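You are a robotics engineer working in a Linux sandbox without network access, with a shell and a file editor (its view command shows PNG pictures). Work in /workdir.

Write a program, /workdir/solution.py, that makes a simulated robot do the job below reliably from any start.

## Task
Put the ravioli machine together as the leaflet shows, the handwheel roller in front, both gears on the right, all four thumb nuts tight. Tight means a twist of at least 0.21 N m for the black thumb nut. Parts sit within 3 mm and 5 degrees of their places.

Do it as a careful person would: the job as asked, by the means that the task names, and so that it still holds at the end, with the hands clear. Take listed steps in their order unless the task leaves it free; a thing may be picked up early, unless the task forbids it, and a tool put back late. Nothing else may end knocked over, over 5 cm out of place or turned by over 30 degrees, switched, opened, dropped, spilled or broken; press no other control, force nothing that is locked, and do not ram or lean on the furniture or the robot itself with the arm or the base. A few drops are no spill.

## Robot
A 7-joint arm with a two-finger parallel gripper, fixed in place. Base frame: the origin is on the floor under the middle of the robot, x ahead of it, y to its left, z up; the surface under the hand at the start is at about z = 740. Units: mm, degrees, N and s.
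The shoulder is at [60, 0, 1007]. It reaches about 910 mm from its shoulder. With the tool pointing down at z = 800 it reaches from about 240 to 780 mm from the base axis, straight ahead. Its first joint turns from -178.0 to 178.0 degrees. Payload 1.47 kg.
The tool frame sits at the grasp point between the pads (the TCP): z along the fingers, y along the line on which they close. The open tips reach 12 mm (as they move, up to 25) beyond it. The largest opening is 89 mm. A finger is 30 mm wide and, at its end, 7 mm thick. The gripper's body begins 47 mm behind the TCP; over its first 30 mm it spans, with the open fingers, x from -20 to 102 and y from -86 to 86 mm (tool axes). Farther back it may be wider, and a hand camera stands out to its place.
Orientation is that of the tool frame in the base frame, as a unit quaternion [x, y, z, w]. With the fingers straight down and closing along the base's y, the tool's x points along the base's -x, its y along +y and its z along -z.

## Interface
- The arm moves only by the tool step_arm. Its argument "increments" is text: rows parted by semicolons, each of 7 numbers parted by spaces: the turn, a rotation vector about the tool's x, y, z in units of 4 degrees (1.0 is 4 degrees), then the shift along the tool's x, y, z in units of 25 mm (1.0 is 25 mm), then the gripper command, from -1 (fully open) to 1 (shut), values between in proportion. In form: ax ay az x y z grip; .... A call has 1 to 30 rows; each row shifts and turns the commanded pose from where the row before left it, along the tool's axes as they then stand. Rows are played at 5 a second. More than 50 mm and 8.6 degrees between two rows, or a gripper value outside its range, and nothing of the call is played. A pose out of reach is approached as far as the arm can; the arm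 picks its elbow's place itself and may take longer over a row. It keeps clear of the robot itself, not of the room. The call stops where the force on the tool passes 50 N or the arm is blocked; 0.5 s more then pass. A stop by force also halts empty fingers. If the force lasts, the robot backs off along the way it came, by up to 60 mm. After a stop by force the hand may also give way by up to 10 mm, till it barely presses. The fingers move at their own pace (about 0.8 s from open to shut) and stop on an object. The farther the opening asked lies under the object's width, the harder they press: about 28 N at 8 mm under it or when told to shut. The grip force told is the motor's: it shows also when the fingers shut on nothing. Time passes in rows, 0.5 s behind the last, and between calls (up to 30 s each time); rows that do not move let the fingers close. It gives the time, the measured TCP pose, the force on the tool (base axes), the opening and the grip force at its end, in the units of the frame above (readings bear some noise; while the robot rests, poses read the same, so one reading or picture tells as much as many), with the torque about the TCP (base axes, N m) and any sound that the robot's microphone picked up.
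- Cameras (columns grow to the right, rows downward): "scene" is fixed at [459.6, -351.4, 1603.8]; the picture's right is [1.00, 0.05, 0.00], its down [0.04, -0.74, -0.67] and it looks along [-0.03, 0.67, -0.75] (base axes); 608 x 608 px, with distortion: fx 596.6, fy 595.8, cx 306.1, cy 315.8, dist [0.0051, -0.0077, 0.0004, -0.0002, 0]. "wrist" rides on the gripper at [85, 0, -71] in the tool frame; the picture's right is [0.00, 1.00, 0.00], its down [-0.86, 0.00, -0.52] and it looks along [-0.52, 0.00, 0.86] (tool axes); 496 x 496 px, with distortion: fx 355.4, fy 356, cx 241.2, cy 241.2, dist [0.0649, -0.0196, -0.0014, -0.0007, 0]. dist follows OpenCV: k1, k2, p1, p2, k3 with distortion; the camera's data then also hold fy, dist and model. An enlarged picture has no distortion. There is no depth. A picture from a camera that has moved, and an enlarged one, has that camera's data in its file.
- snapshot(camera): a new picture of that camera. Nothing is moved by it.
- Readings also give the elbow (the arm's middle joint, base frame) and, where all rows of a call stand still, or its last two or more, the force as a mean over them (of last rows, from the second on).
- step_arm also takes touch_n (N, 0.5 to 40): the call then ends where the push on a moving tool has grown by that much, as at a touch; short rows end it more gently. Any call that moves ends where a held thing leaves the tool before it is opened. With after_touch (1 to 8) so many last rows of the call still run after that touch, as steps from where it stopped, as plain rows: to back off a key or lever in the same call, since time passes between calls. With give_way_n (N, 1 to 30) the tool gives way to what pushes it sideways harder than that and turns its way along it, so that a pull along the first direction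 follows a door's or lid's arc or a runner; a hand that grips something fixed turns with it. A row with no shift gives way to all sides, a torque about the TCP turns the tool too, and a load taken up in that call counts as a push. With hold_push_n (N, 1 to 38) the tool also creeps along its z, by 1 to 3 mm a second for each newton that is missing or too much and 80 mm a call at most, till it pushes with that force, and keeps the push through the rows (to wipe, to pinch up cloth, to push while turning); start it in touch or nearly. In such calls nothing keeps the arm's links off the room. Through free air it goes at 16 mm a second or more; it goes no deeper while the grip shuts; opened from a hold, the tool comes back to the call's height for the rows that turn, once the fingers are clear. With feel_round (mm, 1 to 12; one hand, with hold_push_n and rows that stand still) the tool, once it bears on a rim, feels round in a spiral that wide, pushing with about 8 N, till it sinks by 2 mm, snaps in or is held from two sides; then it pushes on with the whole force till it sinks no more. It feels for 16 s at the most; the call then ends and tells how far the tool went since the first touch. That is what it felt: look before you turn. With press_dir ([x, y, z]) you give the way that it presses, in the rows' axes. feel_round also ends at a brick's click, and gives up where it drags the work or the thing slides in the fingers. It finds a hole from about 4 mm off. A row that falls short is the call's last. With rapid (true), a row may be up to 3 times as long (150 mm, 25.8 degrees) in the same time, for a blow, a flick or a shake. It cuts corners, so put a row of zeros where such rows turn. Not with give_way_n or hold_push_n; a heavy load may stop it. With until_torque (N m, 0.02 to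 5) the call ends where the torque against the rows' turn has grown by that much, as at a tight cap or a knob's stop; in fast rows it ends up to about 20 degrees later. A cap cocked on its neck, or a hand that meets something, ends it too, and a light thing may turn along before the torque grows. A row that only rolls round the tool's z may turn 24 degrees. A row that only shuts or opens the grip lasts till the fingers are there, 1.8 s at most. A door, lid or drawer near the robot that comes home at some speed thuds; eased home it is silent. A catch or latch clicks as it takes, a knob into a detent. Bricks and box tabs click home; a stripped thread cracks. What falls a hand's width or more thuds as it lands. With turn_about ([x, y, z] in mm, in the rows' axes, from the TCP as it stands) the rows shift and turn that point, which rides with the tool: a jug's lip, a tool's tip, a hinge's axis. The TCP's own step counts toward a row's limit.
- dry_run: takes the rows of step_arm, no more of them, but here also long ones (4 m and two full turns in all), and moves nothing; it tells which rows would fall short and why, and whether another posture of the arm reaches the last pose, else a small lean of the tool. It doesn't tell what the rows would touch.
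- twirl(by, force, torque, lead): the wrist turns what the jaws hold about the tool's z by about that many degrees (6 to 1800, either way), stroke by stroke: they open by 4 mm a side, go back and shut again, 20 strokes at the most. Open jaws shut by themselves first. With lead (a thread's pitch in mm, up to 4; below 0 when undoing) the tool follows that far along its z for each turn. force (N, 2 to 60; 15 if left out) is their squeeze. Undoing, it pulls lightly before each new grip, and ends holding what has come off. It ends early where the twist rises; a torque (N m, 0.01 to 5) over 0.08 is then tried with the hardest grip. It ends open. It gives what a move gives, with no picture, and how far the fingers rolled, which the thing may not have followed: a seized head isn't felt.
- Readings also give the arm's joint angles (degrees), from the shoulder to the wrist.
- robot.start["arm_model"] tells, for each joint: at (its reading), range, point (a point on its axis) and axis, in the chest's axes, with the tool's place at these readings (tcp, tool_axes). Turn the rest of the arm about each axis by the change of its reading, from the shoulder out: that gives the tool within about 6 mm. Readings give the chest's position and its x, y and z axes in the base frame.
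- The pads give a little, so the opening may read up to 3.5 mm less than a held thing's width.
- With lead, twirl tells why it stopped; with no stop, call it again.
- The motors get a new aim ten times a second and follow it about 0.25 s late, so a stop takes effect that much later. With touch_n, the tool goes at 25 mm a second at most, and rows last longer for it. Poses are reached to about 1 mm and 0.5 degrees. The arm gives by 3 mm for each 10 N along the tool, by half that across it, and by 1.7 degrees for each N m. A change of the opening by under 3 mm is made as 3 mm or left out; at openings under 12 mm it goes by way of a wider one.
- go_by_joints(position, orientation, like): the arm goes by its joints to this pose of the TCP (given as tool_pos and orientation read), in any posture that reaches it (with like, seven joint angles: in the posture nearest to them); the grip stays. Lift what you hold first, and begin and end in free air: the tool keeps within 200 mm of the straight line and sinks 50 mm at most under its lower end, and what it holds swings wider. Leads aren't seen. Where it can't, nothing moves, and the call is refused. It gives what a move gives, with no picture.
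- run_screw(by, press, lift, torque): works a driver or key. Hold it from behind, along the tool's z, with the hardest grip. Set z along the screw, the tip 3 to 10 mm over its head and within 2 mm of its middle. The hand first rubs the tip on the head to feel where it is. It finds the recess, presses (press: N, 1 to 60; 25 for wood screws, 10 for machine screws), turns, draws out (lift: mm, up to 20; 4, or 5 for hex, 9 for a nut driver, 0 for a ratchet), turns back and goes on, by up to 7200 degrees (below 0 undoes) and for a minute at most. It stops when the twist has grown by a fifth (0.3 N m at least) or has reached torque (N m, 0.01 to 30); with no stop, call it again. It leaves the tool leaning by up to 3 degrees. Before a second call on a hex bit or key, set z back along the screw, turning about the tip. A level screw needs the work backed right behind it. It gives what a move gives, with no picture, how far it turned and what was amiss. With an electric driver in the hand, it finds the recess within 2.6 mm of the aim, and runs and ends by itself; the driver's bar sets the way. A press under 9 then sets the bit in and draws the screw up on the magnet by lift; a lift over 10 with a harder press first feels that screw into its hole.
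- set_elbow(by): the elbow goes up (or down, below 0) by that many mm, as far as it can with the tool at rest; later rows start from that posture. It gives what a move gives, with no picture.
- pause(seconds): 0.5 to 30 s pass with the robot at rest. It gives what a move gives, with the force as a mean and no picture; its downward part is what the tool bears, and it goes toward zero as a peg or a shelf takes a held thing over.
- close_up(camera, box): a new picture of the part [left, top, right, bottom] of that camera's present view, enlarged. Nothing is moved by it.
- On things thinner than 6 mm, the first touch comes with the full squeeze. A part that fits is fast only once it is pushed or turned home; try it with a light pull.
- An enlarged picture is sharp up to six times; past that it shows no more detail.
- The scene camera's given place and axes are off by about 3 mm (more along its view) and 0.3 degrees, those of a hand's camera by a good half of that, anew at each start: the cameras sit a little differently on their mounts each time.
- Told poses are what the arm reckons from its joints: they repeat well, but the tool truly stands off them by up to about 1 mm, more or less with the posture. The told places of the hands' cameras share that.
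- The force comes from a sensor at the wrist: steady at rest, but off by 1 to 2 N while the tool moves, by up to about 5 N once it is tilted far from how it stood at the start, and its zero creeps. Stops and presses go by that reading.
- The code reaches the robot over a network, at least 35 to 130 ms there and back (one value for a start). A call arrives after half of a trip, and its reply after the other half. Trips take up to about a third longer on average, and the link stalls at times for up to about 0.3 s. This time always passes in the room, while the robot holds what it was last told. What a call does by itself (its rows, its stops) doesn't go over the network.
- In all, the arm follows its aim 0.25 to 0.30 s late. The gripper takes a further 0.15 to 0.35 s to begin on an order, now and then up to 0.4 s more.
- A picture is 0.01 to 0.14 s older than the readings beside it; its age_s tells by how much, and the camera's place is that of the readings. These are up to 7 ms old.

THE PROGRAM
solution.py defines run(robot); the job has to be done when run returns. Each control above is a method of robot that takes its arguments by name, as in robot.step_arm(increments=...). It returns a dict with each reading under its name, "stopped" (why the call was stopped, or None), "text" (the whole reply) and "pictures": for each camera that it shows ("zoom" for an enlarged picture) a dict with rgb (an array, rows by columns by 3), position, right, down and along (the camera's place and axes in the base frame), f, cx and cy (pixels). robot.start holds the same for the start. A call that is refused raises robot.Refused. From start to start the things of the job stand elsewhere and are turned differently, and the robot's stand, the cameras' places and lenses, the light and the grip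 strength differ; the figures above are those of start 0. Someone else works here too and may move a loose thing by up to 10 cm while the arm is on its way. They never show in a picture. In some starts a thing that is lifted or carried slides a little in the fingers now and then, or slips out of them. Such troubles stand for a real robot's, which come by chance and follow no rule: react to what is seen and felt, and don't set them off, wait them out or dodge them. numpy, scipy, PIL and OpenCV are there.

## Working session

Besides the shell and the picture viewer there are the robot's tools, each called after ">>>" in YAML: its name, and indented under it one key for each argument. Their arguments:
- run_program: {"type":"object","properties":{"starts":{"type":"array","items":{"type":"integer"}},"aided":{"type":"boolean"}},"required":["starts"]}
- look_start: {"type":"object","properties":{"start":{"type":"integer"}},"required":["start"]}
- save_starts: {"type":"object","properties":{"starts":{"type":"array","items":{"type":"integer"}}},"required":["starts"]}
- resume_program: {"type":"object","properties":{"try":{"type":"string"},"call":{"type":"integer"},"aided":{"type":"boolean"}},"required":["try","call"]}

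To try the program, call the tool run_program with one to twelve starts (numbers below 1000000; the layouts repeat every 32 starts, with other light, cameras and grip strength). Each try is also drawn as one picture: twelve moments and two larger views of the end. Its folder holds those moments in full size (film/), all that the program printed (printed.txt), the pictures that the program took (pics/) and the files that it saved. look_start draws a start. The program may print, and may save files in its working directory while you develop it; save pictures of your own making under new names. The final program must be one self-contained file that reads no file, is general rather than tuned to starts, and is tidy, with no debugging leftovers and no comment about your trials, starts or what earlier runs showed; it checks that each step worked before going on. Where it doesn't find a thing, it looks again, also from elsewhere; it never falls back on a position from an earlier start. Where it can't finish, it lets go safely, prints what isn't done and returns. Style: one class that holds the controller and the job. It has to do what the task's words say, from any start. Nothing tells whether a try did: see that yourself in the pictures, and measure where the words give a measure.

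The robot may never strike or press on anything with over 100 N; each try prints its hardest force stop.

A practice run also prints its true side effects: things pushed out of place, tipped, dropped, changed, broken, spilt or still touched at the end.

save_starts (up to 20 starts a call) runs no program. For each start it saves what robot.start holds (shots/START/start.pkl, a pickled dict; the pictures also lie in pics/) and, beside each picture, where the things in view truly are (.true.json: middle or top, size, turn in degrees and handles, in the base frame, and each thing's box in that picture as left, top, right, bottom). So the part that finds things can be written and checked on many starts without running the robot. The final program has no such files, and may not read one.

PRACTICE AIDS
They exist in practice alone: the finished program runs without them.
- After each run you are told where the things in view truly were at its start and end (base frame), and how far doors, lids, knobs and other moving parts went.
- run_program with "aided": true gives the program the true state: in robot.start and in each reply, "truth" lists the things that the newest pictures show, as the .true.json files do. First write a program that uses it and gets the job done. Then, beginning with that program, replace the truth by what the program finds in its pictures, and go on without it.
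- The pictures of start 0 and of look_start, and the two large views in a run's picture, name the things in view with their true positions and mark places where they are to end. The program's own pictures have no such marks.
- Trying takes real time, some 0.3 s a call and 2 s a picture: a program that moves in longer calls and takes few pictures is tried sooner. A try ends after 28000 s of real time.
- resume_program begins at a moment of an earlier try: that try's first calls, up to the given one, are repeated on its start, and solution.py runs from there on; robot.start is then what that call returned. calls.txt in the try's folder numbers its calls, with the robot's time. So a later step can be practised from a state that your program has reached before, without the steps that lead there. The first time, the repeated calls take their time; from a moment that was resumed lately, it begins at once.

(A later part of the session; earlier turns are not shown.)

```bash
cd /workdir/src; cat p6_*.py p7_*.py
```

```text
# ---------------------------------------------------------------------------
# Planning

RETREATS = (90.0, 60.0, 35.0)
LIFT = 45.0
REGRIP = 7.0
LEAST_GAP = 0.7
FREE_AIR = 25.0
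FLOOR = box(both(2000), both(2000), (0, TABLE))
LEAFLET_ROOM = box(both(350), (170, 500), (0, 310))
# Moves into free air: up, back along the fingers, toward the robot, and leaning outward.
STEPS_OUT = np.array([step for step in itertools.product(
    (0, 25, 55, 95, 150, 220), (0, 45, 100), (0, 35, 80, -40, -90), (0, 15, 35, -20, -45))
    if abs(step[2]) <= step[0] + step[1]])


def raised_floor(height):
    return moved(FLOOR, shift(z=height))


def raised(pose, height):
    return shift(z=height) @ pose


def gaps_at(solids, hull, poses, most=30.0):
    """The gap between a hull and the solids at each of the poses."""
    poses = np.asarray(poses)
    centres, radii = hull
    points = centres @ poses[:, :3, :3].transpose(0, 2, 1) + poses[:, None, :3, 3]
    low, high = points.min((0, 1)), points.max((0, 1))
    reach = (high - low) / 2 + extents(solids) + most + radii.max()
    near = np.abs(solids[:, :3] - (low + high) / 2) < reach
    return clearances(solids[near.all(1)], points, radii, most)


def free_height(solids, hull, pose, margin):
    """How far over the pose the hull is clear of the solids for good."""
    heights = np.arange(0, 200, 4.0)
    tight = gaps_at(solids, hull, [raised(pose, height) for height in heights], margin) < margin
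    return heights[tight].max(initial=0) + 4


def standoff(arm, tool):
    """The pose drawn back along the fingers, as far as the arm easily can."""
    poses = np.array([tool @ shift(z=-back) for back in RETREATS])
    fine = np.isfinite(strain(arm, postures(arm, poses)))
    return poses[fine.argmax() if fine.any() else -1]


def stepped_out(arm, pose, step):
    lift, back, pull, lean = step
    inward = unit((arm.shoulder - pose[:3, 3]) * (1, 1, 0))
    result = turn(np.cross(Z, inward), lean) @ pose
    result[:3, 3] = pose[:3, 3] + lift * Z - back * pose[:3, 2] + pull * inward
    return result


def exits(arm, solids, hull, pose, posture):
    """Poses in free air that a straight move joins to this one: a few at a time, ever farther."""
    def margins(poses):
        joints = postures(arm, np.array(poses), posture)
        known = np.nan_to_num(joints)
        spare = np.where(np.isnan(joints[:, 0]), -np.inf, arm.stretch - stretch(arm, known))
        return joints, np.c_[gaps_at(solids, hull, poses), spare,
                             clearances(solids, *arm_spheres(arm, known))]

    least = np.minimum(margins([pose])[1][0] - 1, (10, 4, 5))
    lengths = np.abs(STEPS_OUT) @ (1, 1.5, 1.2, 4)
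    for low, high in itertools.pairwise((-1, 0, 30, 60, 100, 160, 230, 320, 450, 800)):
        chosen = np.flatnonzero((low < lengths) & (lengths <= high))
        chosen = chosen[np.argsort((lengths - 1.1 * STEPS_OUT[:, 0])[chosen])]
        poses = [stepped_out(arm, pose, step) for step in STEPS_OUT[chosen]]
        joints, room = margins(poses)
        easy = np.isfinite(strain(arm, joints))
        clear = (index for index in np.flatnonzero((room > (FREE_AIR, 4, 5)).all(1))
                 if (margins([stepped_out(arm, pose, part * STEPS_OUT[chosen[index]])
                              for part in np.linspace(0.1, 0.9, 7)])[1] >= least).all())
        yield [Record(pose=poses[index], joints=joints[index], easy=easy[index],
                      length=lengths[chosen[index]]) for index in itertools.islice(clear, 2)]


def free_swing(arm, solids, hull, first, last, margin):
    line = np.linspace(first, last, int(np.abs(last - first).max() / 3) + 2)
    return (clearances(solids, *arm_spheres(arm, line)).min() > margin - 15
            and gaps_at(solids, hull, forward(arm, line)[0]).min() > margin)


def way_between(arm, solids, hull, pose, goal, joints):
    """The nearest exits from the pose and from the goal that a free swing of the joints links."""
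    starts, ends, last = [], [], postures(arm, goal[None])[0]
    if np.isnan(last).any():
        return None
    for new_starts, new_ends in zip(exits(arm, solids, hull, pose, joints),
                                    exits(arm, solids, hull, goal, last)):
        new_ends = [end for end in new_ends if end.easy]
        starts += new_starts
        pairs = [*itertools.product(starts, new_ends), *itertools.product(new_starts, ends)]
        ends += new_ends
        for start, end in sorted(pairs, key=lambda pair: pair[0].length + pair[1].length):
            if free_swing(arm, solids, hull, start.joints, end.joints, FREE_AIR - 5):
                return start, end
    return None


def way_out(solids, kind, pose):
    """The level move that best gets a part out from under or beside the solids."""
    def room(slide):
        poses = [shift(*share * slide) @ pose for share in (0.15, 0.4, 0.7, 1)]
        gaps = gaps_at(solids, SHAPES[kind].hull, poses)
        return gaps.mean() + 3 * gaps.min()

    return max((50 * spin[:3, 0] + 4 * Z for spin in spins(Z, 16)), key=room)


def make_place(arm, kind, pose, is_seat=False, rocks=(0,), slide=0 * Z):
    """All ways to hold a part at this pose, with what each asks of the arm.  Rows are the
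    part's twins and leans, columns its grips; check_hold adds the cost of a tight squeeze.
    slide: how the part is moved before it is lifted."""
    grips = KIT[kind].grips
    pads = shift(z=18)
    leans = np.array([pads @ turn(X, angle) @ inverse(pads) for angle in rocks])
    tools = pose @ KIT[kind].twins[:, None, None] @ np.array([grip.tool for grip in grips])
    tools = (tools @ leans[:, None]).reshape(-1, len(grips), 4, 4)
    cost, rocked = np.full(tools.shape[:2], np.inf), np.tile(np.abs(rocks), len(KIT[kind].twins))
    maybe, over = tools[..., 2, 2] < -0.3, LIFT
    stays_cocked = [grip.firm and grip.width > 10 for grip in grips]
    maybe[np.ix_(rocked > 0, stays_cocked)] = False
    if is_seat:
        maybe = (tools[..., 2, 2] < 0.05) & [grip.firm for grip in grips]
        over = min(70, TABLE + 165 - pose[2, 3])
    for lift, back, share in ((0, 0, 0.5), (0, RETREATS[-1], 0.25), (over, 0, 0.25)):
        more = strain(arm, postures(arm, raised(tools[maybe], lift) @ shift(z=-back)))
        cost[maybe] = np.nan_to_num(cost[maybe], posinf=0) + share * more
        maybe = np.isfinite(cost)
    cost += rocked[:, None] ** 1.5 / 2
    return Record(kind=kind, pose=pose, is_seat=is_seat, slide=slide, tools=tools, cost=cost,
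                  holds={})


def discourage(place, tried):
    """Make holds dearer the more often the hand has already had a go from about there."""
    goes = np.zeros(place.cost.shape)
    for tool in tried:
        change = place.tools - tool
        goes += np.exp(-(change[..., 3] ** 2).sum(2) / 25 ** 2
                       - 2.5 * (change[..., :3] ** 2).sum((2, 3)))
    place.cost += 4 * np.maximum(goes - 1, 0)


def opening_for(place, grip):
    return max(grip.width + 6, 13) if place.is_seat else max(grip.width + 10, 20)


def hand_gaps(solids, opening, tools):
    """The hand's gap at each pose; the table, whose height is well known, may come closer."""
    centres, radii = hull = hand_shape(opening).hull
    tools = np.asarray(tools)
    lowest = (tools[:, 2, :3] @ centres.T - radii).min(1) + tools[:, 2, 3]
    return np.minimum(gaps_at(solids, hull, tools, 10), 2 * (lowest - TABLE))


def check_hold(arm, solids, place, grip, tool):
    """The cost of the squeeze that the hand gets into here, and how far over the place it has
    to let go."""
    opening = opening_for(place, grip)
    drops = np.arange(KIT[place.kind].drop * place.is_seat, -1, -1.5).clip(0)
    if hand_gaps(solids, opening, [raised(tool, drops[0])])[0] < LEAST_GAP:
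        return np.inf, 0
    gaps = np.minimum.accumulate(hand_gaps(solids, opening, [raised(tool, drop) for drop in drops]))
    costs = np.where(gaps < LEAST_GAP, np.inf, 4 * np.exp(-gaps / 2.5) + 0.2 * drops)
    backward = np.array([tool @ shift(z=-back) for back in (0, 12, *RETREATS)])
    part = moved(SHAPES[place.kind].solids, place.pose)
    spare = min(gaps_at(part, hand_shape(opening).hull, backward, 5).min(),
                clearances(solids, *arm_spheres(arm, postures(arm, tool[None])))[0])
    for index in sorted({0, costs.argmin()}, reverse=True) if spare > LEAST_GAP else []:
        slid = shift(*place.slide) @ tool
        upward = [raised(slid, drops[index] + lift) for lift in (12, 28, 48, 70, 100)]
        gap = min(spare, hand_gaps(solids, opening, raised(backward[1:], drops[index])).min(),
                  hand_gaps(solids, grip.width, upward).min())
        if gap > LEAST_GAP:
            return costs[index] + 2 * np.exp(-gap), drops[index]
    return np.inf, 0


def best_route(source, stages, seat):
    """The cheapest way from the source to the seat, laid down three times at most: its cost, and
    the place and grip of each taking and laying."""
    effort = np.array([grip.cost for grip in KIT[seat.kind].grips])
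    table = np.array([stage.cost.min(0) for stage in stages])
    held, laid = [source.cost.min(0) + effort], []
    for _ in range(3 if stages else 0):
        laid.append(held[-1] + table)
        held.append((laid[-1].min(1)[:, None] + table).min(0) + effort + REGRIP)
    totals = np.array(held) + seat.cost.min(0)
    regrips, grip = np.unravel_index(totals.argmin(), totals.shape)
    route = [(seat, grip)]
    for costs in laid[:regrips][::-1]:
        stage = (costs.min(1) + table[:, grip]).argmin()
        route += [(stages[stage], grip), (stages[stage], costs[stage].argmin())]
        grip = route[-1][1]
    return totals.min(), [(source, grip)] + route[::-1]


def plan(arm, solids, source, stages, seat, limit=np.inf):
    """The cost of the best route whose holds are all clear, and its first taking and laying."""
    while True:
        cost, route = best_route(source, stages, seat)
        if cost >= limit:
            return np.inf, None, None
        holds = [(place, (place.cost[:, grip].argmin(), grip)) for place, grip in route]
        unchecked = [(place, key) for place, key in holds if key not in place.holds]
        if not unchecked:
            return (cost, *(place.holds[key] for place, key in holds[:2]))
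        place, key = unchecked[-1 if unchecked[-1][0] is seat else 0]
        grip, tool = KIT[place.kind].grips[key[1]], place.tools[key]
        more, drop = check_hold(arm, solids, place, grip, tool)
        place.cost[key] += more
        twin = KIT[place.kind].twins[key[0] * len(KIT[place.kind].twins) // len(place.tools)]
        place.holds[key] = Record(
            grip=grip, tool=tool, drop=drop, is_seat=place.is_seat, slide=place.slide,
            place=place.pose @ twin, opening=opening_for(place, grip))


def stages_for(arm, solids, kind, region):
    """Free places on the table, inside the outline region, to lay a part down and grip anew."""
    xs, ys = (np.arange(low, high, 25.0) for low, high in zip(region.min(0), region.max(0)))
    spots = np.array([(x, y, TABLE + 8) for x in xs for y in ys
                      if cv2.pointPolygonTest(region, (x, y), False) > 0])
    size = np.linalg.norm(SHAPES[kind].hull[0][:, :2], axis=1).max()
    merit = (clearances(solids, spots[:, None], 0.0, size + 70)
             - 0.15 * np.abs(np.linalg.norm(spots[:, :2] - arm.shoulder[:2], axis=1) - 520))
    poses = []
    for _ in range(3):
        x, y, _ = spots[merit.argmax()]
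        merit[np.hypot(spots[:, 0] - x, spots[:, 1] - y) < 100] = -np.inf
        poses += [shift(x, y, TABLE) @ spin @ rest for spin in spins(Z, 10)
                  for rest in KIT[kind].rests + KIT[kind].brinks]
    free = gaps_at(solids, SHAPES[kind].hull, poses) > 10
    return [make_place(arm, kind, pose) for pose in itertools.compress(poses, free)]


# ---------------------------------------------------------------------------
# Finding things

FLAT = np.array([8, 8, 0, 0, 0, 10])
LEVEL = np.array([8, 8, 8, 0, 0, 10])
FREE = np.array([8, 8, 8, 10, 10, 10])
# The part of the table where things can be, in the frame's axes.
BENCH = both(680), (-270, 280)
CREDIBLE, LIKELY, CERTAIN = 0.27, 0.42, 0.5


def camera_pose(picture):
    return pose_of([picture['right'], picture['down'], picture['along']], picture['position'])


def make_thing(kind, pose, placed=False):
    return Record(kind=kind, pose=pose, placed=placed, pushed=False, fallen=False)


def around(spot, reach):
    return shift(*spot[:2], TABLE), both(reach), both(reach)


def red_spots(picture):
    """Where the large red patches of a picture are, the largest first."""
    view = make_view(picture, camera_pose(picture), solids_of([]))
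    red = cv2.morphologyEx(np.uint8(view.colours['red'] > 0.5), cv2.MORPH_OPEN, np.ones((3, 3)))
    _, _, sizes, centres = cv2.connectedComponentsWithStats(red)
    eye = view.camera[:3, 3]
    ways = [ray(view, centres[1 + index]) for index in np.argsort(-sizes[1:, 4])[:3]]
    return [eye + way * (TABLE + 50 - eye[2]) / way[2] for way in ways]


def credit(kind, pose, views, others):
    """How far the pictures bear out a thing at this pose; about a half if it is there."""
    found = judge(SHAPES[kind], pose, views, others)
    return found.edges * (0.3 + 0.7 * found.colour) * found.seen / (found.seen + 0.25)


def best_fit(kind, starts, views, others, slack, basis=None):
    """The credit and the pose of the best fit from these starts."""
    poses = [fit(SHAPES[kind], pose, views, others, slack, basis) for pose in starts]
    credits = [credit(kind, pose, views, others) for pose in poses]
    return max(credits), poses[np.argmax(credits)]


def touches(kind, pose, solids, within):
    return gaps_at(solids, SHAPES[kind].hull, [pose])[0] < within


def settled(kind, pose):
    """The nearest pose in which the part can lie on the bare table."""
    rest = max((rest @ twin for rest in KIT[kind].rests for twin in KIT[kind].twins),
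               key=lambda rest: rest[2, :3] @ pose[2, :3])
    rest = turn(Z, heading_of(pose @ inverse(rest))) @ rest
    middle = SHAPES[kind].points.mean(0)
    return shift(*(apply(pose, middle) - apply(rest, middle))[:2], TABLE) @ rest


def perch_fit(kind, start, views, others):
    """The credit and the pose of a part at any height, tipped only if that fits clearly better.
    With nothing to lean on, it has to lie on the table."""
    sure, pose = best_fit(kind, [start], views, others, LEVEL)
    tipped = fit(SHAPES[kind], start, views, others, FREE)
    more, tipped = best_fit(kind, [tipped], views, others, FREE)
    if more > 1.15 * sure:
        sure, pose = more, tipped
    if sure > CREDIBLE and not touches(kind, pose, others, 5):
        flat, pose = best_fit(kind, [settled(kind, pose)], views, others, FLAT)
        sure = min(sure, 1.3 * flat)
    return sure, pose


def on_bench(pose, frame):
    return all(low < at < high for at, (low, high) in zip((inverse(frame) @ pose)[:2, 3], BENCH))


def collides(kind, pose, things):
    """Whether a thing at this pose would be inside the table or one of the others."""
    solids = solids_of([thing for thing in things if {thing.kind, kind} != {'guard', 'rack'}
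                        and not ('cradle' in (thing.kind, kind) and 'roller' in thing.kind + kind)])
    alike = solids_of([thing for thing in things if thing.kind == kind])
    core = np.vstack([surface(solid, 6, 5) for solid in SHAPES[kind].solids]), np.zeros(1)
    return (gaps_at(np.vstack([solids, FLOOR]), SHAPES[kind].hull, [pose])[0] < -4
            or gaps_at(alike, core, [pose])[0] < 1)


def masking(things, kind, height):
    """The solids that a part which lies at this height is not to be looked for on."""
    solids = solids_of([thing for thing in things if thing.kind != kind], 'walls')
    alike = solids_of([thing for thing in things if thing.kind == kind], 'walls')
    tops = solids[:, 2] + extents(solids)[:, 2]
    return np.vstack([solids[tops > TABLE + height + 20] if height else solids, alike])


def find(kind, count, rests, views, things, area, least=CREDIBLE, heights=()):
    """Up to count more things of a kind, lying in the area in one of these ways; with heights,
    about so and about that high over the table."""
    others, entry, starts, found = solids_of(things, 'walls'), KIT[kind], [], []
    for rest, height in itertools.product(rests, heights or [0]):
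        headings = entry.headings if rest[2, 2] > 0.9 else range(0, 360, entry.headings.step)
        starts += search(SHAPES[kind], raised(rest, height), views, masking(things, kind, height),
                         area, headings, 3 if heights else count + 8, entry.cell)
    starts = [start for start in starts if kind == 'leaflet' or on_bench(start[1], things[0].pose)]
    for score, pose in sorted(starts, key=lambda start: -start[0])[:80]:
        sure, pose = (perch_fit(kind, pose, views, others) if heights
                      else best_fit(kind, [pose], views, others, FLAT))
        if sure > least:
            found.append((sure + 0.3 * score, pose))
    new = []
    for _, pose in sorted(found, key=lambda entry: -entry[0]):
        if len(new) < count and not collides(kind, pose, things + new):
            new.append(make_thing(kind, pose))
    return new


def find_fallen(kind, views, things, area, least):
    """A part that lies any way: on the table, on or against other things, or on the machine."""
    entry, machine = KIT[kind], around(things[0].pose[:3, 3], 120)
    found = find(kind, 1, [entry.usual] + entry.rests, views, things, area, max(least, CERTAIN))
    for where, heights in ((area, range(0, 50, 9)), (machine, range(9, 150, 9))):
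        if not found and np.linalg.norm((where[0] - area[0])[:3, 3]) < 1.5 * area[1][1]:
            found = find(kind, 1, entry.rests + entry.leans, views, things, where, least, heights)
    for part in found:
        part.fallen = True
    return found


def right_way_up(kind, pose, views, others):
    """Of a block's pose and the same upside down, the one that explains more of the edges."""
    def support(choice):
        found = judge(SHAPES[kind], choice, views, others)
        return (found.edges - 0.2) * found.seen

    height = SHAPES[kind].points[:, 2].max()
    return max(pose, pose @ shift(z=height) @ turn(X, 180), key=support)


def slid_along(pose, view, others):
    """An upright guard, moved lengthwise to where its top edge shows, by its colour or, in
    a glare, by its two sides.  What shows between the guard and the camera may be its end."""
    steps, slides = np.arange(-130.0, 130), np.arange(-50.0, 51)[:, None]
    top = apply(pose, steps[:, None] * X + 49.5 * Z)
    sides = [edge_offsets(view, top + 2 * side * pose[:3, 1], pose[:3, 0], 2) for side in SIDES]
    lined = np.min([sure * (np.abs(offsets) < 1.3) for offsets, sure, _ in sides], 0)
    tinted = pick(view.colours['wood'], project(view, top)[0][:, None])[:, 0]
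    shows = (np.clip(2 * tinted + lined, 0, 1) - 0.5) * in_sight(view, top, others)
    eye = apply(inverse(pose), view.camera[:3, 3])[0]
    between = (steps - slides) * (steps - eye) < 0
    match = np.where(np.abs(steps - slides) < 76, shows, between * shows.clip(0))
    return pose @ shift(slides[(match - np.abs(slides) / 5000).sum(1).argmax(), 0])


def refit(thing, views, others):
    """The credit and the pose of a thing that lies about where it was last seen."""
    entry, area = KIT[thing.kind], around(thing.pose[:3, 3], 18)
    near = search(SHAPES[thing.kind], inverse(area[0]) @ thing.pose, views, others, area,
                  entry.headings.step * np.arange(-4, 5), 2, 1.5)
    starts = [thing.pose] + [pose for _, pose in near]
    sure, pose = best_fit(thing.kind, starts, views, others, FLAT)
    if thing.kind == 'guard' and pose[2, 2] > 0.9:
        sure, pose = best_fit('guard', [slid_along(pose, views[0], others)], views, others, FLAT)
    return sure, min(pose @ entry.twins, key=lambda twin: apart(twin, thing.pose)[1])


def on_seat(pose, seat):
    return np.linalg.norm((pose - seat)[:3, 3]) < 2.5 and pose[2, 2] > np.cos(np.radians(3))


def over_seat(pose, seat, within=25):
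    x, y, z = (pose - seat)[:3, 3]
    return np.hypot(x, y) < within and z > -5 and pose[2, 2] > 0.9


def seat_fit(kind, seat, views, others):
    """The credit and the pose of a part on its seat or, if that is clearly better, off it."""
    slack = np.array([0.15, 0.15, 1.5, 0.5, 0.5, 3])
    spots = [seat @ turn(Z, heading) for heading in (KIT[kind].headings if kind == 'nut' else [0])]
    sure, pose = best_fit(kind, spots, views, others, slack, seat)
    offs = [shift(z=high) for high in (4, 8, 12, 17, 22, 28)]
    if kind == 'pan':
        offs = [shift(y=-out, z=high) for out in (4, 8, 14, 22) for high in (0, 4)]
    if len(views) > 1:
        slack = np.array([2, 2, 3, 3, 3, 3])
    more, other = best_fit(kind, [spot @ off for spot in spots for off in offs], views, others,
                           slack, seat)
    return (more, other) if more > 1.15 * sure else (sure, pose)
```

```bash
cd /workdir/src; sed -n 1,330p p8_job.py
```

```text
# ---------------------------------------------------------------------------
# The job

WIDE = 88
TIGHT = 0.32
THREAD = 1.25
# How many goes, and how many seconds, one seat may take.
ATTEMPTS, PATIENCE = 14, 2400
# Where to look for the parts, round by round, in the frame's axes.
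SURVEY = [[(-440, 0), (-220, 0), (0, -110), (220, 0), (440, 0)],
          [(-330, 130), (0, 150), (330, 130), (330, -150), (-330, -150)],
          [(-550, -80), (-150, 100), (-100, -180), (150, 60), (550, -80)]]
DITHERS = [(0, 0), (0, 0), (0, 3), (0, -3)]


class Setback(Exception):
    """A step went wrong; the robot has to look again."""


class Assembler:
    """Keeps track of the things on the table and puts the machine together."""

    def __init__(self, robot):
        self.robot, self.state = robot, robot.start
        self.tool, self.arm = tool_pose(robot.start), make_arm(robot.start)
        self.camera = inverse(self.tool) @ camera_pose(robot.start['pictures']['wrist'])
        self.mount = np.eye(4)
        self.opening, self.squeeze = WIDE, 0
        self.frame, self.region, self.things = None, None, []
        self.unseen = raised_floor(280)
        self.held, self.in_hand, self.way_back = None, None, None
        self.spot = self.tool[:3, 3]
        self.dice = np.random.default_rng(0)

    # -- Moving -------------------------------------------------------------

    def call(self, control, **arguments):
        """Work one of the robot's controls; why it stopped, if it did."""
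        reply = getattr(self.robot, control)(**arguments)
        self.state = {**self.state, **reply}
        self.tool = tool_pose(self.state)
        stopped = reply.get('stopped') or ''
        if self.held:
            self.held.pose = self.tool @ self.in_hand
            self.spot = self.held.pose[:3, 3]
            empty = self.state['opening'] < self.opening - 0.6 * self.squeeze
            if empty or 'left the tool' in stopped:
                part, self.held = self.held, None
                self.opening, self.squeeze = self.opening - self.squeeze, 0
                self.forget(part)
                raise Setback(f'the {part.kind} slipped out of the fingers')
        return stopped

    def step(self, rows, **options):
        grip = max(1 - (self.opening - self.squeeze) / 44.4, -1)
        text = '; '.join(' '.join(f'{value:.4f}' for value in (*row, grip)) for row in rows)
        return self.call('step_arm', increments=text, **options)

    def move(self, *goals, stride=25.0, touch=None):
        """Move in straight lines, stride mm a row; False if a touch ended that."""
        rows = []
        for start, goal in zip((self.tool, *goals), goals):
            change = inverse(start) @ goal
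            way, spin = change[:3, 3], rotation_vector(change)
            count = int(max(np.linalg.norm(way) / stride, np.linalg.norm(spin) / 5)) + 1
            rows += [np.r_[spin / 4, way @ turn(spin, index / count)[:3, :3] / 25] / count
                     for index in range(count)]
        rows.append(np.zeros(6))
        for first in range(0, len(rows), 30):
            stopped = self.step(rows[first:first + 30], **({'touch_n': touch} if touch else {}))
            if touch and 'as much as was asked' in stopped:
                return False
            if stopped:
                raise Setback(stopped)
        return True

    def set_jaws(self, opening):
        if opening != self.opening or self.squeeze:
            self.held, self.opening, self.squeeze = None, opening, 0
            self.step([np.zeros(6)])

    def obstacles(self, without=None):
        things = [thing for thing in self.things if thing is not self.held and thing is not without]
        column = rod((*self.arm.shoulder[:2], 0), self.arm.shoulder + 40 * Z, 75)
        return np.vstack([solids_of(things), self.unseen, column])

    def hull(self, opening):
        """Spheres on the hand and what it holds, few enough to check long ways."""
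        centres, radii = hand_shape(opening).hull
        if self.held:
            more = SHAPES[self.held.kind].hull
            centres = np.vstack([centres, apply(self.in_hand, more[0])])
            radii = np.r_[radii, more[1]]
        return centres[::3], radii[::3]

    def travel(self, goal):
        """Go to the goal: out into free air, across by the joints, and in again."""
        distance, angle = apart(self.tool, goal)
        there = (distance > 15 or angle > 10) and self.cross_over(goal)
        if not there and not self.move(goal, touch=8):
            raise Setback('the hand met something on its way')

    def cross_over(self, goal):
        """Go to the free air next to the goal; whether that is the goal itself."""
        room = self.arm, np.vstack([self.obstacles(), FLOOR]), self.hull(self.opening)
        for _ in range(3):
            way = way_between(*room, self.tool, goal, self.state['joint angles'])
            if not way:
                break
            start, end = way
            if start.length:
                self.move(start.pose)
            if free_swing(*room, self.state['joint angles'], end.joints, FREE_AIR / 2):
                self.swing(end.pose, end.joints)
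                return not end.length
        raise Setback('there is no free way for the hand')

    def swing(self, pose, joints):
        """Go by the joints; in two halves, if the robot will not go all the way at once."""
        try:
            stopped = self.call('go_by_joints', position=pose[:3, 3].tolist(), like=joints.tolist(),
                                orientation=Rotation.from_matrix(pose[:3, :3]).as_quat().tolist())
        except self.robot.Refused as refusal:
            halfway = (joints + self.state['joint angles']) / 2
            if np.abs(joints - halfway).max() < 15:
                raise Setback(str(refusal)) from refusal
            self.swing(forward(self.arm, halfway[None])[0][0], halfway)
            self.swing(pose, joints)
        else:
            if stopped:
                raise Setback(stopped)

    # -- Looking ------------------------------------------------------------

    def look(self):
        self.call('snapshot', camera='wrist')
        picture = self.state['pictures']['wrist']
        fingers = hand_shape(max(round(self.state['opening']), 0)).solids[6:]
        return make_view(picture, camera_pose(picture) @ self.mount, moved(fingers, self.tool))

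    def view_of(self, point, distance, unlike=(), slant=0, line=(0, 0, 0)):
        """A picture of the point from this far, if possible from another side than those views,
        at this slant and along this line.  The list is empty if the camera cannot get there."""
        tilts, cameras = map(np.array, zip(*[
            (tilt, shift(*point) @ side @ turn(X, 180 + tilt) @ roll @ shift(z=-distance))
            for tilt in (0, 12, 24, 36, 48) for side in spins(Z, 8 if tilt else 1)
            for roll in spins(Z, 12)]))
        tools = cameras @ inverse(self.camera)
        joints = postures(self.arm, tools)
        cost = (strain(self.arm, joints) + np.abs(tilts - slant) / 12
                + np.nan_to_num(np.abs(joints - self.state['joint angles']).max(1)) / 150)
        cost -= 12 * np.abs(cameras[:, :3, 2] @ line)
        for view in unlike:
            steps = inverse(view.camera) @ cameras
            cost += 3 * np.exp(-(np.linalg.norm(rotation_vector(steps), axis=1) / 60) ** 2)
            cost += 3 * np.exp(-(np.linalg.norm(steps[:, :3, 3], axis=1) / 120) ** 2)
        gaps = gaps_at(np.vstack([self.obstacles(), FLOOR]), self.hull(WIDE), tools)
        cost[gaps < FREE_AIR] = np.inf
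        for index in np.argsort(cost)[:min(8, np.isfinite(cost).sum())]:
            with suppress(Setback):
                self.travel(tools[index])
                self.set_jaws(WIDE)
                return [self.look()]
        return []

    def walls(self, without):
        return solids_of([thing for thing in self.things if thing is not without], 'walls')

    def forget(self, thing):
        self.things = [other for other in self.things if other is not thing]

    def lacking(self, kind):
        return KIT[kind].count - sum(thing.kind == kind for thing in self.things)

    def loose(self, kind):
        return [thing for thing in self.things if thing.kind == kind and not thing.placed]

    def find_frame(self):
        """Find the red frame, and with its help the error of the hand camera's mount."""
        form, nothing, views = SHAPES['frame'], solids_of([]), []
        for _ in range(3):
            self.call('snapshot', camera='scene')
            for spot in red_spots(self.state['pictures']['scene']):
                for view in self.view_of(spot, 430, views):
                    views.append(view)
                    area = around(spot, 110)
                    found = search(form, np.eye(4), [view], nothing, area, range(0, 180, 4), 1, 3)
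                    sure, pose = best_fit('frame', [found[0][1]], [view], nothing, 2 * FLAT)
                    if sure > CREDIBLE and self.measure_frame(pose):
                        return
        raise Setback('the frame was not found')

    def measure_frame(self, pose):
        """Look at the frame from four sides; whether one pose of it agrees with all of them."""
        if (pose[:3, 3] - self.arm.shoulder) @ pose[:3, 1] < 0:
            pose = pose @ turn(Z, 180)
        self.unseen = np.vstack([raised_floor(150), moved(LEAFLET_ROOM, pose)])
        views = []
        for _ in range(4):
            views += self.view_of(apply(pose, 70 * Z), 310, views, slant=20)
        if len(views) < 3:
            return False
        sightings = [refit(make_thing('frame', pose), [view], solids_of([]))[1] for view in views]
        pose, mount = calibrate(views, sightings)
        for view in views:
            view.camera = view.camera @ mount
            if credit('frame', pose, [view], solids_of([])) < 1.3 * CREDIBLE:
                return False
        self.frame, self.mount, self.things = pose, mount, [make_thing('frame', pose, placed=True)]
        return True

    def gather(self, views, area, fallen=None):
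        """Search the views for what is lacking; whether all parts are then known.
        fallen: search for parts in any pose, and ask this much credit of them."""
        for kind, entry in KIT.items():
            count = self.lacking(kind) if views else 0
            if fallen and entry.grips:
                for _ in range(count):
                    self.things += find_fallen(kind, views, self.things, area, fallen)
            elif count:
                within = (self.frame, both(220), (120, 330)) if kind == 'leaflet' else area
                self.things += find(kind, count, [entry.usual], views, self.things, within)
        return not any(self.lacking(kind) for kind, _ in STEPS)

    def sweeps(self):
        """Pictures of the whole table, more of them each time, and the area that they show."""
        views = []
        for spots in SURVEY:
            for x, y in spots:
                views += self.view_of(apply(self.frame, (x, y, 0)), 430)
            yield views, (self.frame, *BENCH)

    def survey(self):
        """Look the table over until all parts are known."""
        for views, area in self.sweeps():
            if self.gather(views, area):
                break
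        self.unseen = moved(LEAFLET_ROOM, self.frame)[:self.lacking('leaflet')]
        self.region = cv2.convexHull(np.float32([thing.pose[:2, 3] for thing in self.things]))[:, 0]

    def recheck(self, thing, views):
        """See whether a thing still lies as it did, has tipped over or is gone."""
        others = self.walls(thing)
        if judge(SHAPES[thing.kind], thing.pose, views, others).seen < 0.6:
            return
        sure, thing.pose = refit(thing, views, others)
        self.forget(thing)
        tipped = sure < CERTAIN and KIT[thing.kind].grips and find_fallen(
            thing.kind, views, self.things, around(thing.pose[:3, 3], 50), max(1.2 * sure, LIKELY))
        if tipped and (sure < CREDIBLE or touches(thing.kind, thing.pose, solids_of(tipped), 10)):
            self.things += tipped
        elif sure >= CREDIBLE:
            self.things.append(thing)

    def review(self, spot, least=LIKELY):
        """Look again at the things around this spot, and for what has gone from there."""
        spot, views = np.r_[spot[:2], TABLE + 10], []
        for reach, distance, slant, enough in ((130, 330, 10, CERTAIN), (220, 380, 25, least)):
            for _ in range(2):
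                views += self.view_of(spot, distance, views, slant)
            for thing in list(self.things):
                if not thing.placed and np.linalg.norm(thing.pose[:3, 3] - spot) < 160:
                    self.recheck(thing, views)
            if self.gather(views, around(spot, reach), enough):
                return

    def leads(self, kind):
        """Spots where a lost part may be: in the machine, or where something looks like it."""
        yield self.frame[:3, 3]
        rests = [KIT[kind].usual] + KIT[kind].rests
        for views, area in self.sweeps():
            for thing in find(kind, 2, rests, views, self.things, area, 0.7 * CREDIBLE):
                yield thing.pose[:3, 3]

    def seek(self, kind):
        """Follow all leads to a lost part; in the end, make do with a poor sight of it."""
        spots = [self.spot]
        for spot in self.leads(kind):
            if all(np.linalg.norm((spot - other)[:2]) > 80 for other in spots):
                spots.append(spot)
                self.review(spot)
                if self.loose(kind):
                    return
        for spot in spots:
            self.review(spot, CREDIBLE)
            if self.loose(kind):
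                return
        raise Setback(f'a {kind} is missing')

    def frame_error(self, view):
        """How far the frame, seen from here, lies off where the arm reckons it to be."""
        seen = fit(SHAPES['frame'], self.frame, [view], self.walls(self.things[0]),
                   np.array([1, 1, 0.5, 0, 0, 0.2]), reaches=(4, 3, 2, 2))
        return seen @ inverse(self.frame)

    def sight_held(self, view):
        """See whether the part has slid down or turned between the pads."""
        kind, pose, others = self.held.kind, self.held.pose, self.walls(self.held)
        upright = turn(Y, np.degrees(np.arctan2(-self.tool[2, 0], -self.tool[2, 2])))
        pads = self.tool @ shift(z=18) @ upright
        size = np.abs(apply(inverse(pads) @ pose, SHAPES[kind].points)).max()
        slack = np.array([0.1, 0.1, 1, 0.1, 20 / size, 0.1])
        slid = [raised(pads @ turn(Y, tilt / size) @ inverse(pads) @ pose, -sag)
                for sag in (-3, 0, 3, 6, 9) for tilt in (-180, 0, 180)]
        least = CREDIBLE / 2
        for starts in ([pose], slid):
            sure, seen = best_fit(kind, starts, [view], others, slack, pads)
            if sure > least:
                least, self.held.pose, self.in_hand = 1.3 * sure, seen, inverse(self.tool) @ seen

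    def sits(self, part, seat):
        """Whether the part is seen on its seat.  If not, it is noted as seen, or as lost."""
        views = [self.look()]
        for _ in range(3):
            error = self.frame_error(views[-1])
            sure, pose = seat_fit(part.kind, error @ seat, views, self.walls(part))
            part.pose = inverse(error) @ pose
            if sure > CREDIBLE and on_seat(part.pose, seat):
                part.pose, part.placed = seat, True
                return True
            if len(views) < 3:
                views += self.view_of(seat[:3, 3], 270, views, slant=30)
        if sure < CREDIBLE:
            self.forget(part)
        return False

    # -- Taking and laying --------------------------------------------------
```

```bash
cd /workdir/src; sed -n 330,620p p8_job.py; cat ../my/t53.py; ls ../runs/038_start19 | head -40
```

```text
    def choose(self, parts, seat, tried):
        """The part that is easiest to bring to the seat, how to take it and where to lay it.
        tried: the tool's poses in earlier goes at this seat."""
        kind = parts[0].kind
        best, landing = (np.inf,), seat @ KIT[kind].landing
        for staged, slid, enough in ((0, 0, 2 * REGRIP), (1, 0, np.inf), (1, 1, np.inf)):
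            for part in parts:
                solids = self.obstacles(part)
                source = make_place(self.arm, kind, part.pose, rocks=KIT[kind].rocks,
                                    slide=way_out(solids, kind, part.pose) if slid else 0 * Z)
                stages = stages_for(self.arm, solids, kind, self.region) if staged else []
                target = make_place(self.arm, kind, landing, is_seat=True)
                for place in (source, target, *stages):
                    discourage(place, tried)
                route = plan(self.arm, solids, source, stages, target, best[0])
                if route[0] < best[0]:
                    best = (*route, part)
            if best[0] < enough:
                break
        if np.isinf(best[0]):
            self.spot = self.dice.choice(parts).pose[:3, 3]
            raise Setback(f'no {kind} lies where the hand can take it')
        return best[1:]

    def line_up(self, part, hold):
        """Stand off the part and look closely; False if it needs another hold after all.
        A guard is first seen from where both its ends show, a fallen bearing along its groove."""
        part.pose, self.spot = hold.place, hold.place[:3, 3]
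        views, unsure = [], part.fallen and 'bearing' in part.kind
        if unsure:
            views = self.view_of(apply(part.pose, 11 * Z), 260, slant=48, line=part.pose[:3, 0])
        if part.kind == 'guard':
            views, unsure = self.view_of(self.spot, 340), part.pose[2, 2] < 0.9
        self.set_jaws(min(hold.opening, self.opening))
        self.travel(standoff(self.arm, hold.tool))
        self.set_jaws(hold.opening)
        views.append(self.look())
        pose = refit(part, views, self.walls(part))[1]
        if unsure:
            pose = right_way_up(part.kind, pose, views, self.walls(part))
        if credit(part.kind, pose, views[-1:], self.walls(part)) < CREDIBLE:
            raise Setback(f'the {part.kind} is not where it was')
        hold.tool = pose @ inverse(part.pose) @ hold.tool
        distance, angle = apart(part.pose, pose)
        part.pose = hold.place = pose
        place = Record(kind=part.kind, pose=pose, is_seat=False, slide=hold.slide)
        return (distance < 8 and angle < 9 and np.isfinite(
            check_hold(self.arm, self.obstacles(part), place, hold.grip, hold.tool)[0]))

    def take(self, part, hold):
        """Go in from the standoff and shut the fingers on the part."""
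        outside = hold.tool @ shift(z=-apart(self.tool, hold.tool)[0])
        if not self.move(outside, hold.tool, touch=6):
            if apart(self.tool, hold.tool)[0] > 2.5:
                self.move(outside)
                raise Setback(f'the fingers met something at the {part.kind}')
            self.move(self.tool @ shift(z=-0.5))
        x, _, z = (inverse(self.tool) @ hold.tool)[:3, 3]
        self.set_jaws(0)
        width, expected = self.state['opening'], hold.grip.width
        if not 0.5 * expected < width < expected + 4 or hold.grip.firm and width < expected - 4:
            self.set_jaws(hold.opening)
            self.move(outside)
            raise Setback(f'the fingers missed the {part.kind}')
        self.held, self.opening, self.way_back = part, round(width), hold
        self.squeeze, self.in_hand = self.opening, inverse(self.tool) @ part.pose
        if hold.grip.firm:
            self.squeeze = min(KIT[part.kind].squeeze, self.opening)
            self.in_hand = shift(x, 0, z) @ inverse(hold.grip.tool)

    def lift(self, part, hold):
        """Lift the part.  A guard that the pads hold aslant can jam in its rack; the rack is
        then set down a little nearer, where the hand can stand more upright."""
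        slid = shift(*hold.slide) @ self.tool
        if not self.move(slid, raised(slid, LIFT), touch=20):
            raise Setback(f'the {part.kind} is caught')
        aslant = apart(hold.tool, hold.place @ hold.grip.tool)[1] > 3
        for rack in self.loose('rack') if aslant and part.kind == 'guard' else []:
            views, along_with = [self.look()], part.pose @ inverse(hold.place) @ rack.pose
            stayed, came = (best_fit('rack', [pose], views, self.walls(rack), np.full(6, 3))[0]
                            for pose in (rack.pose, along_with))
            if came > max(stayed, CREDIBLE / 2):
                self.move(stepped_out(self.arm, self.tool, (-LIFT, 0, 20, 0)), stride=5, touch=6)
                self.let_go(hold.opening)
                raise Setback('the rack came up with the guard')

    def lower(self, above, goal, deepest):
        """Feel down to the goal, and round for the way in where the part bears on a rim."""
        self.move(above, deepest, stride=3, touch=6)
        for _ in range(2):
            if self.tool[2, 3] > goal[2, 3] + 4:
                self.step([np.zeros(6)] * 3, hold_push_n=8, feel_round=4,
                          press_dir=(-self.tool[2, :3]).tolist())
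                too_deep = deepest[2, 3] - self.tool[2, 3]
                if too_deep > 1.5:
                    self.move(raised(self.tool, too_deep), stride=5)
        return self.tool[2, 3] <= goal[2, 3] + 4

    def lay(self, hold):
        """Carry the part to its place and set it down, still in the fingers."""
        part, place, solids = self.held, hold.place, np.vstack([self.obstacles(), FLOOR])
        hover = max(free_height(solids, SHAPES[part.kind].hull, place, 11), hold.drop + 15)
        self.travel(raised(hold.tool, hover))
        self.squeeze = min(max(self.squeeze, 8), self.opening)
        for x, y in DITHERS:
            view = self.look()
            self.sight_held(view)
            error = self.frame_error(view) if hold.is_seat else np.eye(4)
            goal = shift(*self.frame[:3, :2] @ (x, y)) @ error @ place @ inverse(self.in_hand)
            sag = np.clip(goal[2, 3] - hold.tool[2, 3], 0, 10)
            above = raised(goal, hover - sag)
            if self.lower(above, raised(goal, hold.drop), raised(goal, (hold.drop or -1.5) - sag)):
                return place
            self.move(raised(self.tool, above[2, 3] - self.tool[2, 3]), stride=10)
        raise Setback(f'the {part.kind} does not go in')

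    def let_go(self, opening):
        self.set_jaws(opening)
        self.back_off()

    def back_off(self):
        self.move(standoff(self.arm, self.tool), stride=15)

    def put_down(self):
        """Lay what the hand holds back where it was; failing that, on what is under it."""
        part = self.held
        try:
            part.pose = self.lay(self.way_back)
        except Setback:
            with suppress(Setback):
                if self.held:
                    self.move(raised(self.tool, TABLE - self.tool[2, 3]), stride=5, touch=6)
        self.let_go(self.way_back.opening)

    # -- The steps ----------------------------------------------------------

    def fingertip_at(self, tips, start, part, touch):
        """Bring the shut fingers straight down to a point of the part, from start mm over it."""
        self.set_jaws(0)
        tools = np.array([shift(*tips) @ turn(Z, rotation_vector(self.frame)[2] + heading)
                          @ turn(X, 180) @ shift(z=-fingertip(0)) for heading in (-90, 90)])
        cost = strain(self.arm, postures(self.arm, tools))
        cost[hand_gaps(self.obstacles(part), 0, tools) < LEAST_GAP] = np.inf
        if np.isinf(cost.min()):
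            raise Setback(f'the fingers cannot get at the {part.kind}')
        self.travel(raised(tools[cost.argmin()], start))
        self.move(tools[cost.argmin()], stride=3, touch=touch)

    def over_pan(self, y):
        """The tool's pose with the fingertips inside the pan, clear of its floor."""
        return shift(*apply(self.frame, (0, y, 20 + fingertip(0))) - self.tool[:3, 3]) @ self.tool

    def jiggle_pan(self, y):
        """Press on the pan's floor and drag it to and fro, so that it drops between its rails;
        whether the floor is felt to be down."""
        self.move(self.over_pan(y), stride=10)
        self.move(raised(self.tool, -12), stride=3, touch=3)
        across = np.r_[0, 0, 0, self.frame[:3, 0] @ self.tool[:3, :3] / 25]
        self.step(np.outer((0, 0, 2, 1.5, 0, -2, -3, -2, 0, 2, 1.5, 0), across), hold_push_n=5)
        floor = self.tool[2, 3] - fingertip(0) - TABLE
        self.move(raised(self.tool, 8), stride=5)
        return floor < 13.3

    def push_home(self, part, seat):
        """With a fingertip: the pan slides in from the front, all else goes down."""
        if part.kind == 'pan':
            self.fingertip_at(apply(self.frame, (0, 22, 20)), 25, part, 8)
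            for _ in range(3):
                self.jiggle_pan(22)
                self.move(self.over_pan(56.5), stride=4, touch=8)
                if self.jiggle_pan(-25):
                    break
            self.move(raised(self.tool, 150))
        else:
            high = part.pose[2, 3] - seat[2, 3]
            self.fingertip_at(apply(seat, KIT[part.kind].button), high + 15, part, 15)
            self.back_off()

    def tighten(self):
        """Turn the nut in the fingers until it no longer yields to the twist."""
        self.held, self.opening, self.squeeze = None, self.opening + 8, 0
        for _ in range(7):
            self.call('twirl', by=1800, force=15, torque=TIGHT, lead=THREAD)
            if 'rose to the torque' in self.state['text'] and self.state['fingers rolled'] < 30:
                return True
        return False

    def install(self, kind, seat, tried):
        """One go at bringing a part to this seat; whether it now sits there."""
        there = [part for part in self.loose(kind) if over_seat(part.pose, seat)]
        if there and not there[0].pushed and (kind == 'pan' or KIT[kind].button):
            there[0].pushed = True
            self.push_home(there[0], seat)
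            return self.sits(there[0], seat)
        on_top = [part for part in self.loose(kind) if part.pose[2, 3] > TABLE + 70]
        taking, laying, part = self.choose(there or on_top or self.loose(kind), seat, tried)
        tried.append(taking.tool)
        if not self.line_up(part, taking):
            return False
        self.take(part, taking)
        if not (kind == 'nut' and laying.is_seat and over_seat(part.pose, seat, 3)):
            self.lift(part, taking)
            tried.append(laying.tool)
            part.pose, part.pushed = self.lay(laying), False
        slack = kind == 'nut' and laying.is_seat and not self.tighten()
        self.let_go(max(laying.opening, 43 * (kind == 'nut')))
        if not laying.is_seat:
            if part.pose[2, 2] < 0.9:
                self.forget(part)
                self.review(self.spot)
            return False
        if kind == 'pan':
            self.push_home(part, seat)
        if not self.sits(part, seat):
            raise Setback(f'the {kind} does not sit right')
        if slack:
            part.placed = False
            raise Setback('the nut is not tight yet')
        return True

    def recover(self, kind, seat):
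        """Free the hand and find out how things lie now."""
        if self.held:
            with suppress(Setback):
                self.put_down()
        if self.lacking(kind) and np.linalg.norm((self.spot - seat[:3, 3])[:2]) < 60:
            views = []
            for _ in range(2):
                views += self.view_of(seat[:3, 3], 270, views, slant=30)
            sure, pose = seat_fit(kind, seat, views, self.walls(None))
            if sure > CREDIBLE:
                self.things.append(make_thing(kind, pose))
        if not any(over_seat(part.pose, seat) for part in self.loose(kind)):
            self.review(self.spot)

    def fill(self, kind, seat):
        """Keep trying until a part of this kind sits on the seat."""
        tried, latest = [], self.state['time_s'] + PATIENCE
        for _ in range(ATTEMPTS):
            if self.state['time_s'] > latest:
                break
            if not self.loose(kind):
                self.seek(kind)
            try:
                if self.install(kind, seat, tried):
                    return
            except Setback as setback:
                print(f'Setback: {setback}.')
                self.recover(kind, seat)
        raise Setback(f'a {kind} could not be put in')

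    def to_do(self):
        return [(kind, self.frame @ seat) for kind, seats in STEPS for seat in seats
                if not any(thing.placed and np.allclose(thing.pose, self.frame @ seat)
                           for thing in self.things)]

    def assemble(self):
        self.find_frame()
        self.survey()
        for kind, seat in self.to_do():
            self.fill(kind, seat)

    def finish(self):
        """Leave the hand empty and clear of everything, and tell how far the job got."""
        with suppress(Setback):
            if self.held:
                self.put_down()
        if self.frame is None:
            print('Not done: nothing has been put together.')
            return
        self.view_of(apply(self.frame, 100 * Z), 430)
        left = [kind for kind, _ in self.to_do()]
        print(f'Not done: {", ".join(left)}.' if left else 'The machine is put together.')


def run(robot):
    assembler = Assembler(robot)
    try:
        assembler.assemble()
    except Setback as setback:
        print(f'Giving up: {setback}.')
    assembler.finish()
from sh import *
for st,kind,si in (('131','white bearing',3),('261','handwheel roller',0),('461','nut',0)):
    d=C.Assembler.__new__(C.Assembler); vars(d).update(pickle.load(open(f'/workdir/runs/036_start141/state_{st}.pkl','rb')))
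    seat=d.frame@dict(STEPS)[kind][si]; tried=[]
    for i in range(5):
        t=time.process_time(); a,b,p=d.choose(d.loose(kind),seat,tried); tried+=[a.tool,b.tool]
        print(kind,apply(inverse(d.frame),p.pose[:3,3]),a.grip.width,'%.1f'%a.grip.cost,postures(d.arm,np.array([a.tool,b.tool]))[:,4:].ravel(),b.is_seat,'%.0fs'%(time.process_time()-t))
calls.txt
film
film.png
log.txt
n024_line_pan.jpg
n033_gather.jpg
n036_line_pan.jpg
n043_held_pan.jpg
n062_seen_pan.jpg
n066_line_whitebearing.jpg
n076_gather.jpg
n079_line_whitebearing.jpg
n085_held_whitebearing.jpg
n090_seen_whitebearing.jpg
n093_line_whitebearing.jpg
n099_held_whitebearing.jpg
n104_seen_whitebearing.jpg
n108_line_whitebearing.jpg
n115_held_whitebearing.jpg
n120_seen_whitebearing.jpg
n127_line_whitebearing.jpg
n134_line_whitebearing.jpg
n141_held_whitebearing.jpg
n145_seen_whitebearing.jpg
n151_gather.jpg
n156_gather.jpg
n161_gather.jpg
n166_gather.jpg
n171_gather.jpg
n176_gather.jpg
n181_gather.jpg
n186_gather.jpg
n191_gather.jpg
n196_gather.jpg
n201_gather.jpg
n206_gather.jpg
n211_gather.jpg
n216_gather.jpg
pics
printed.txt
```

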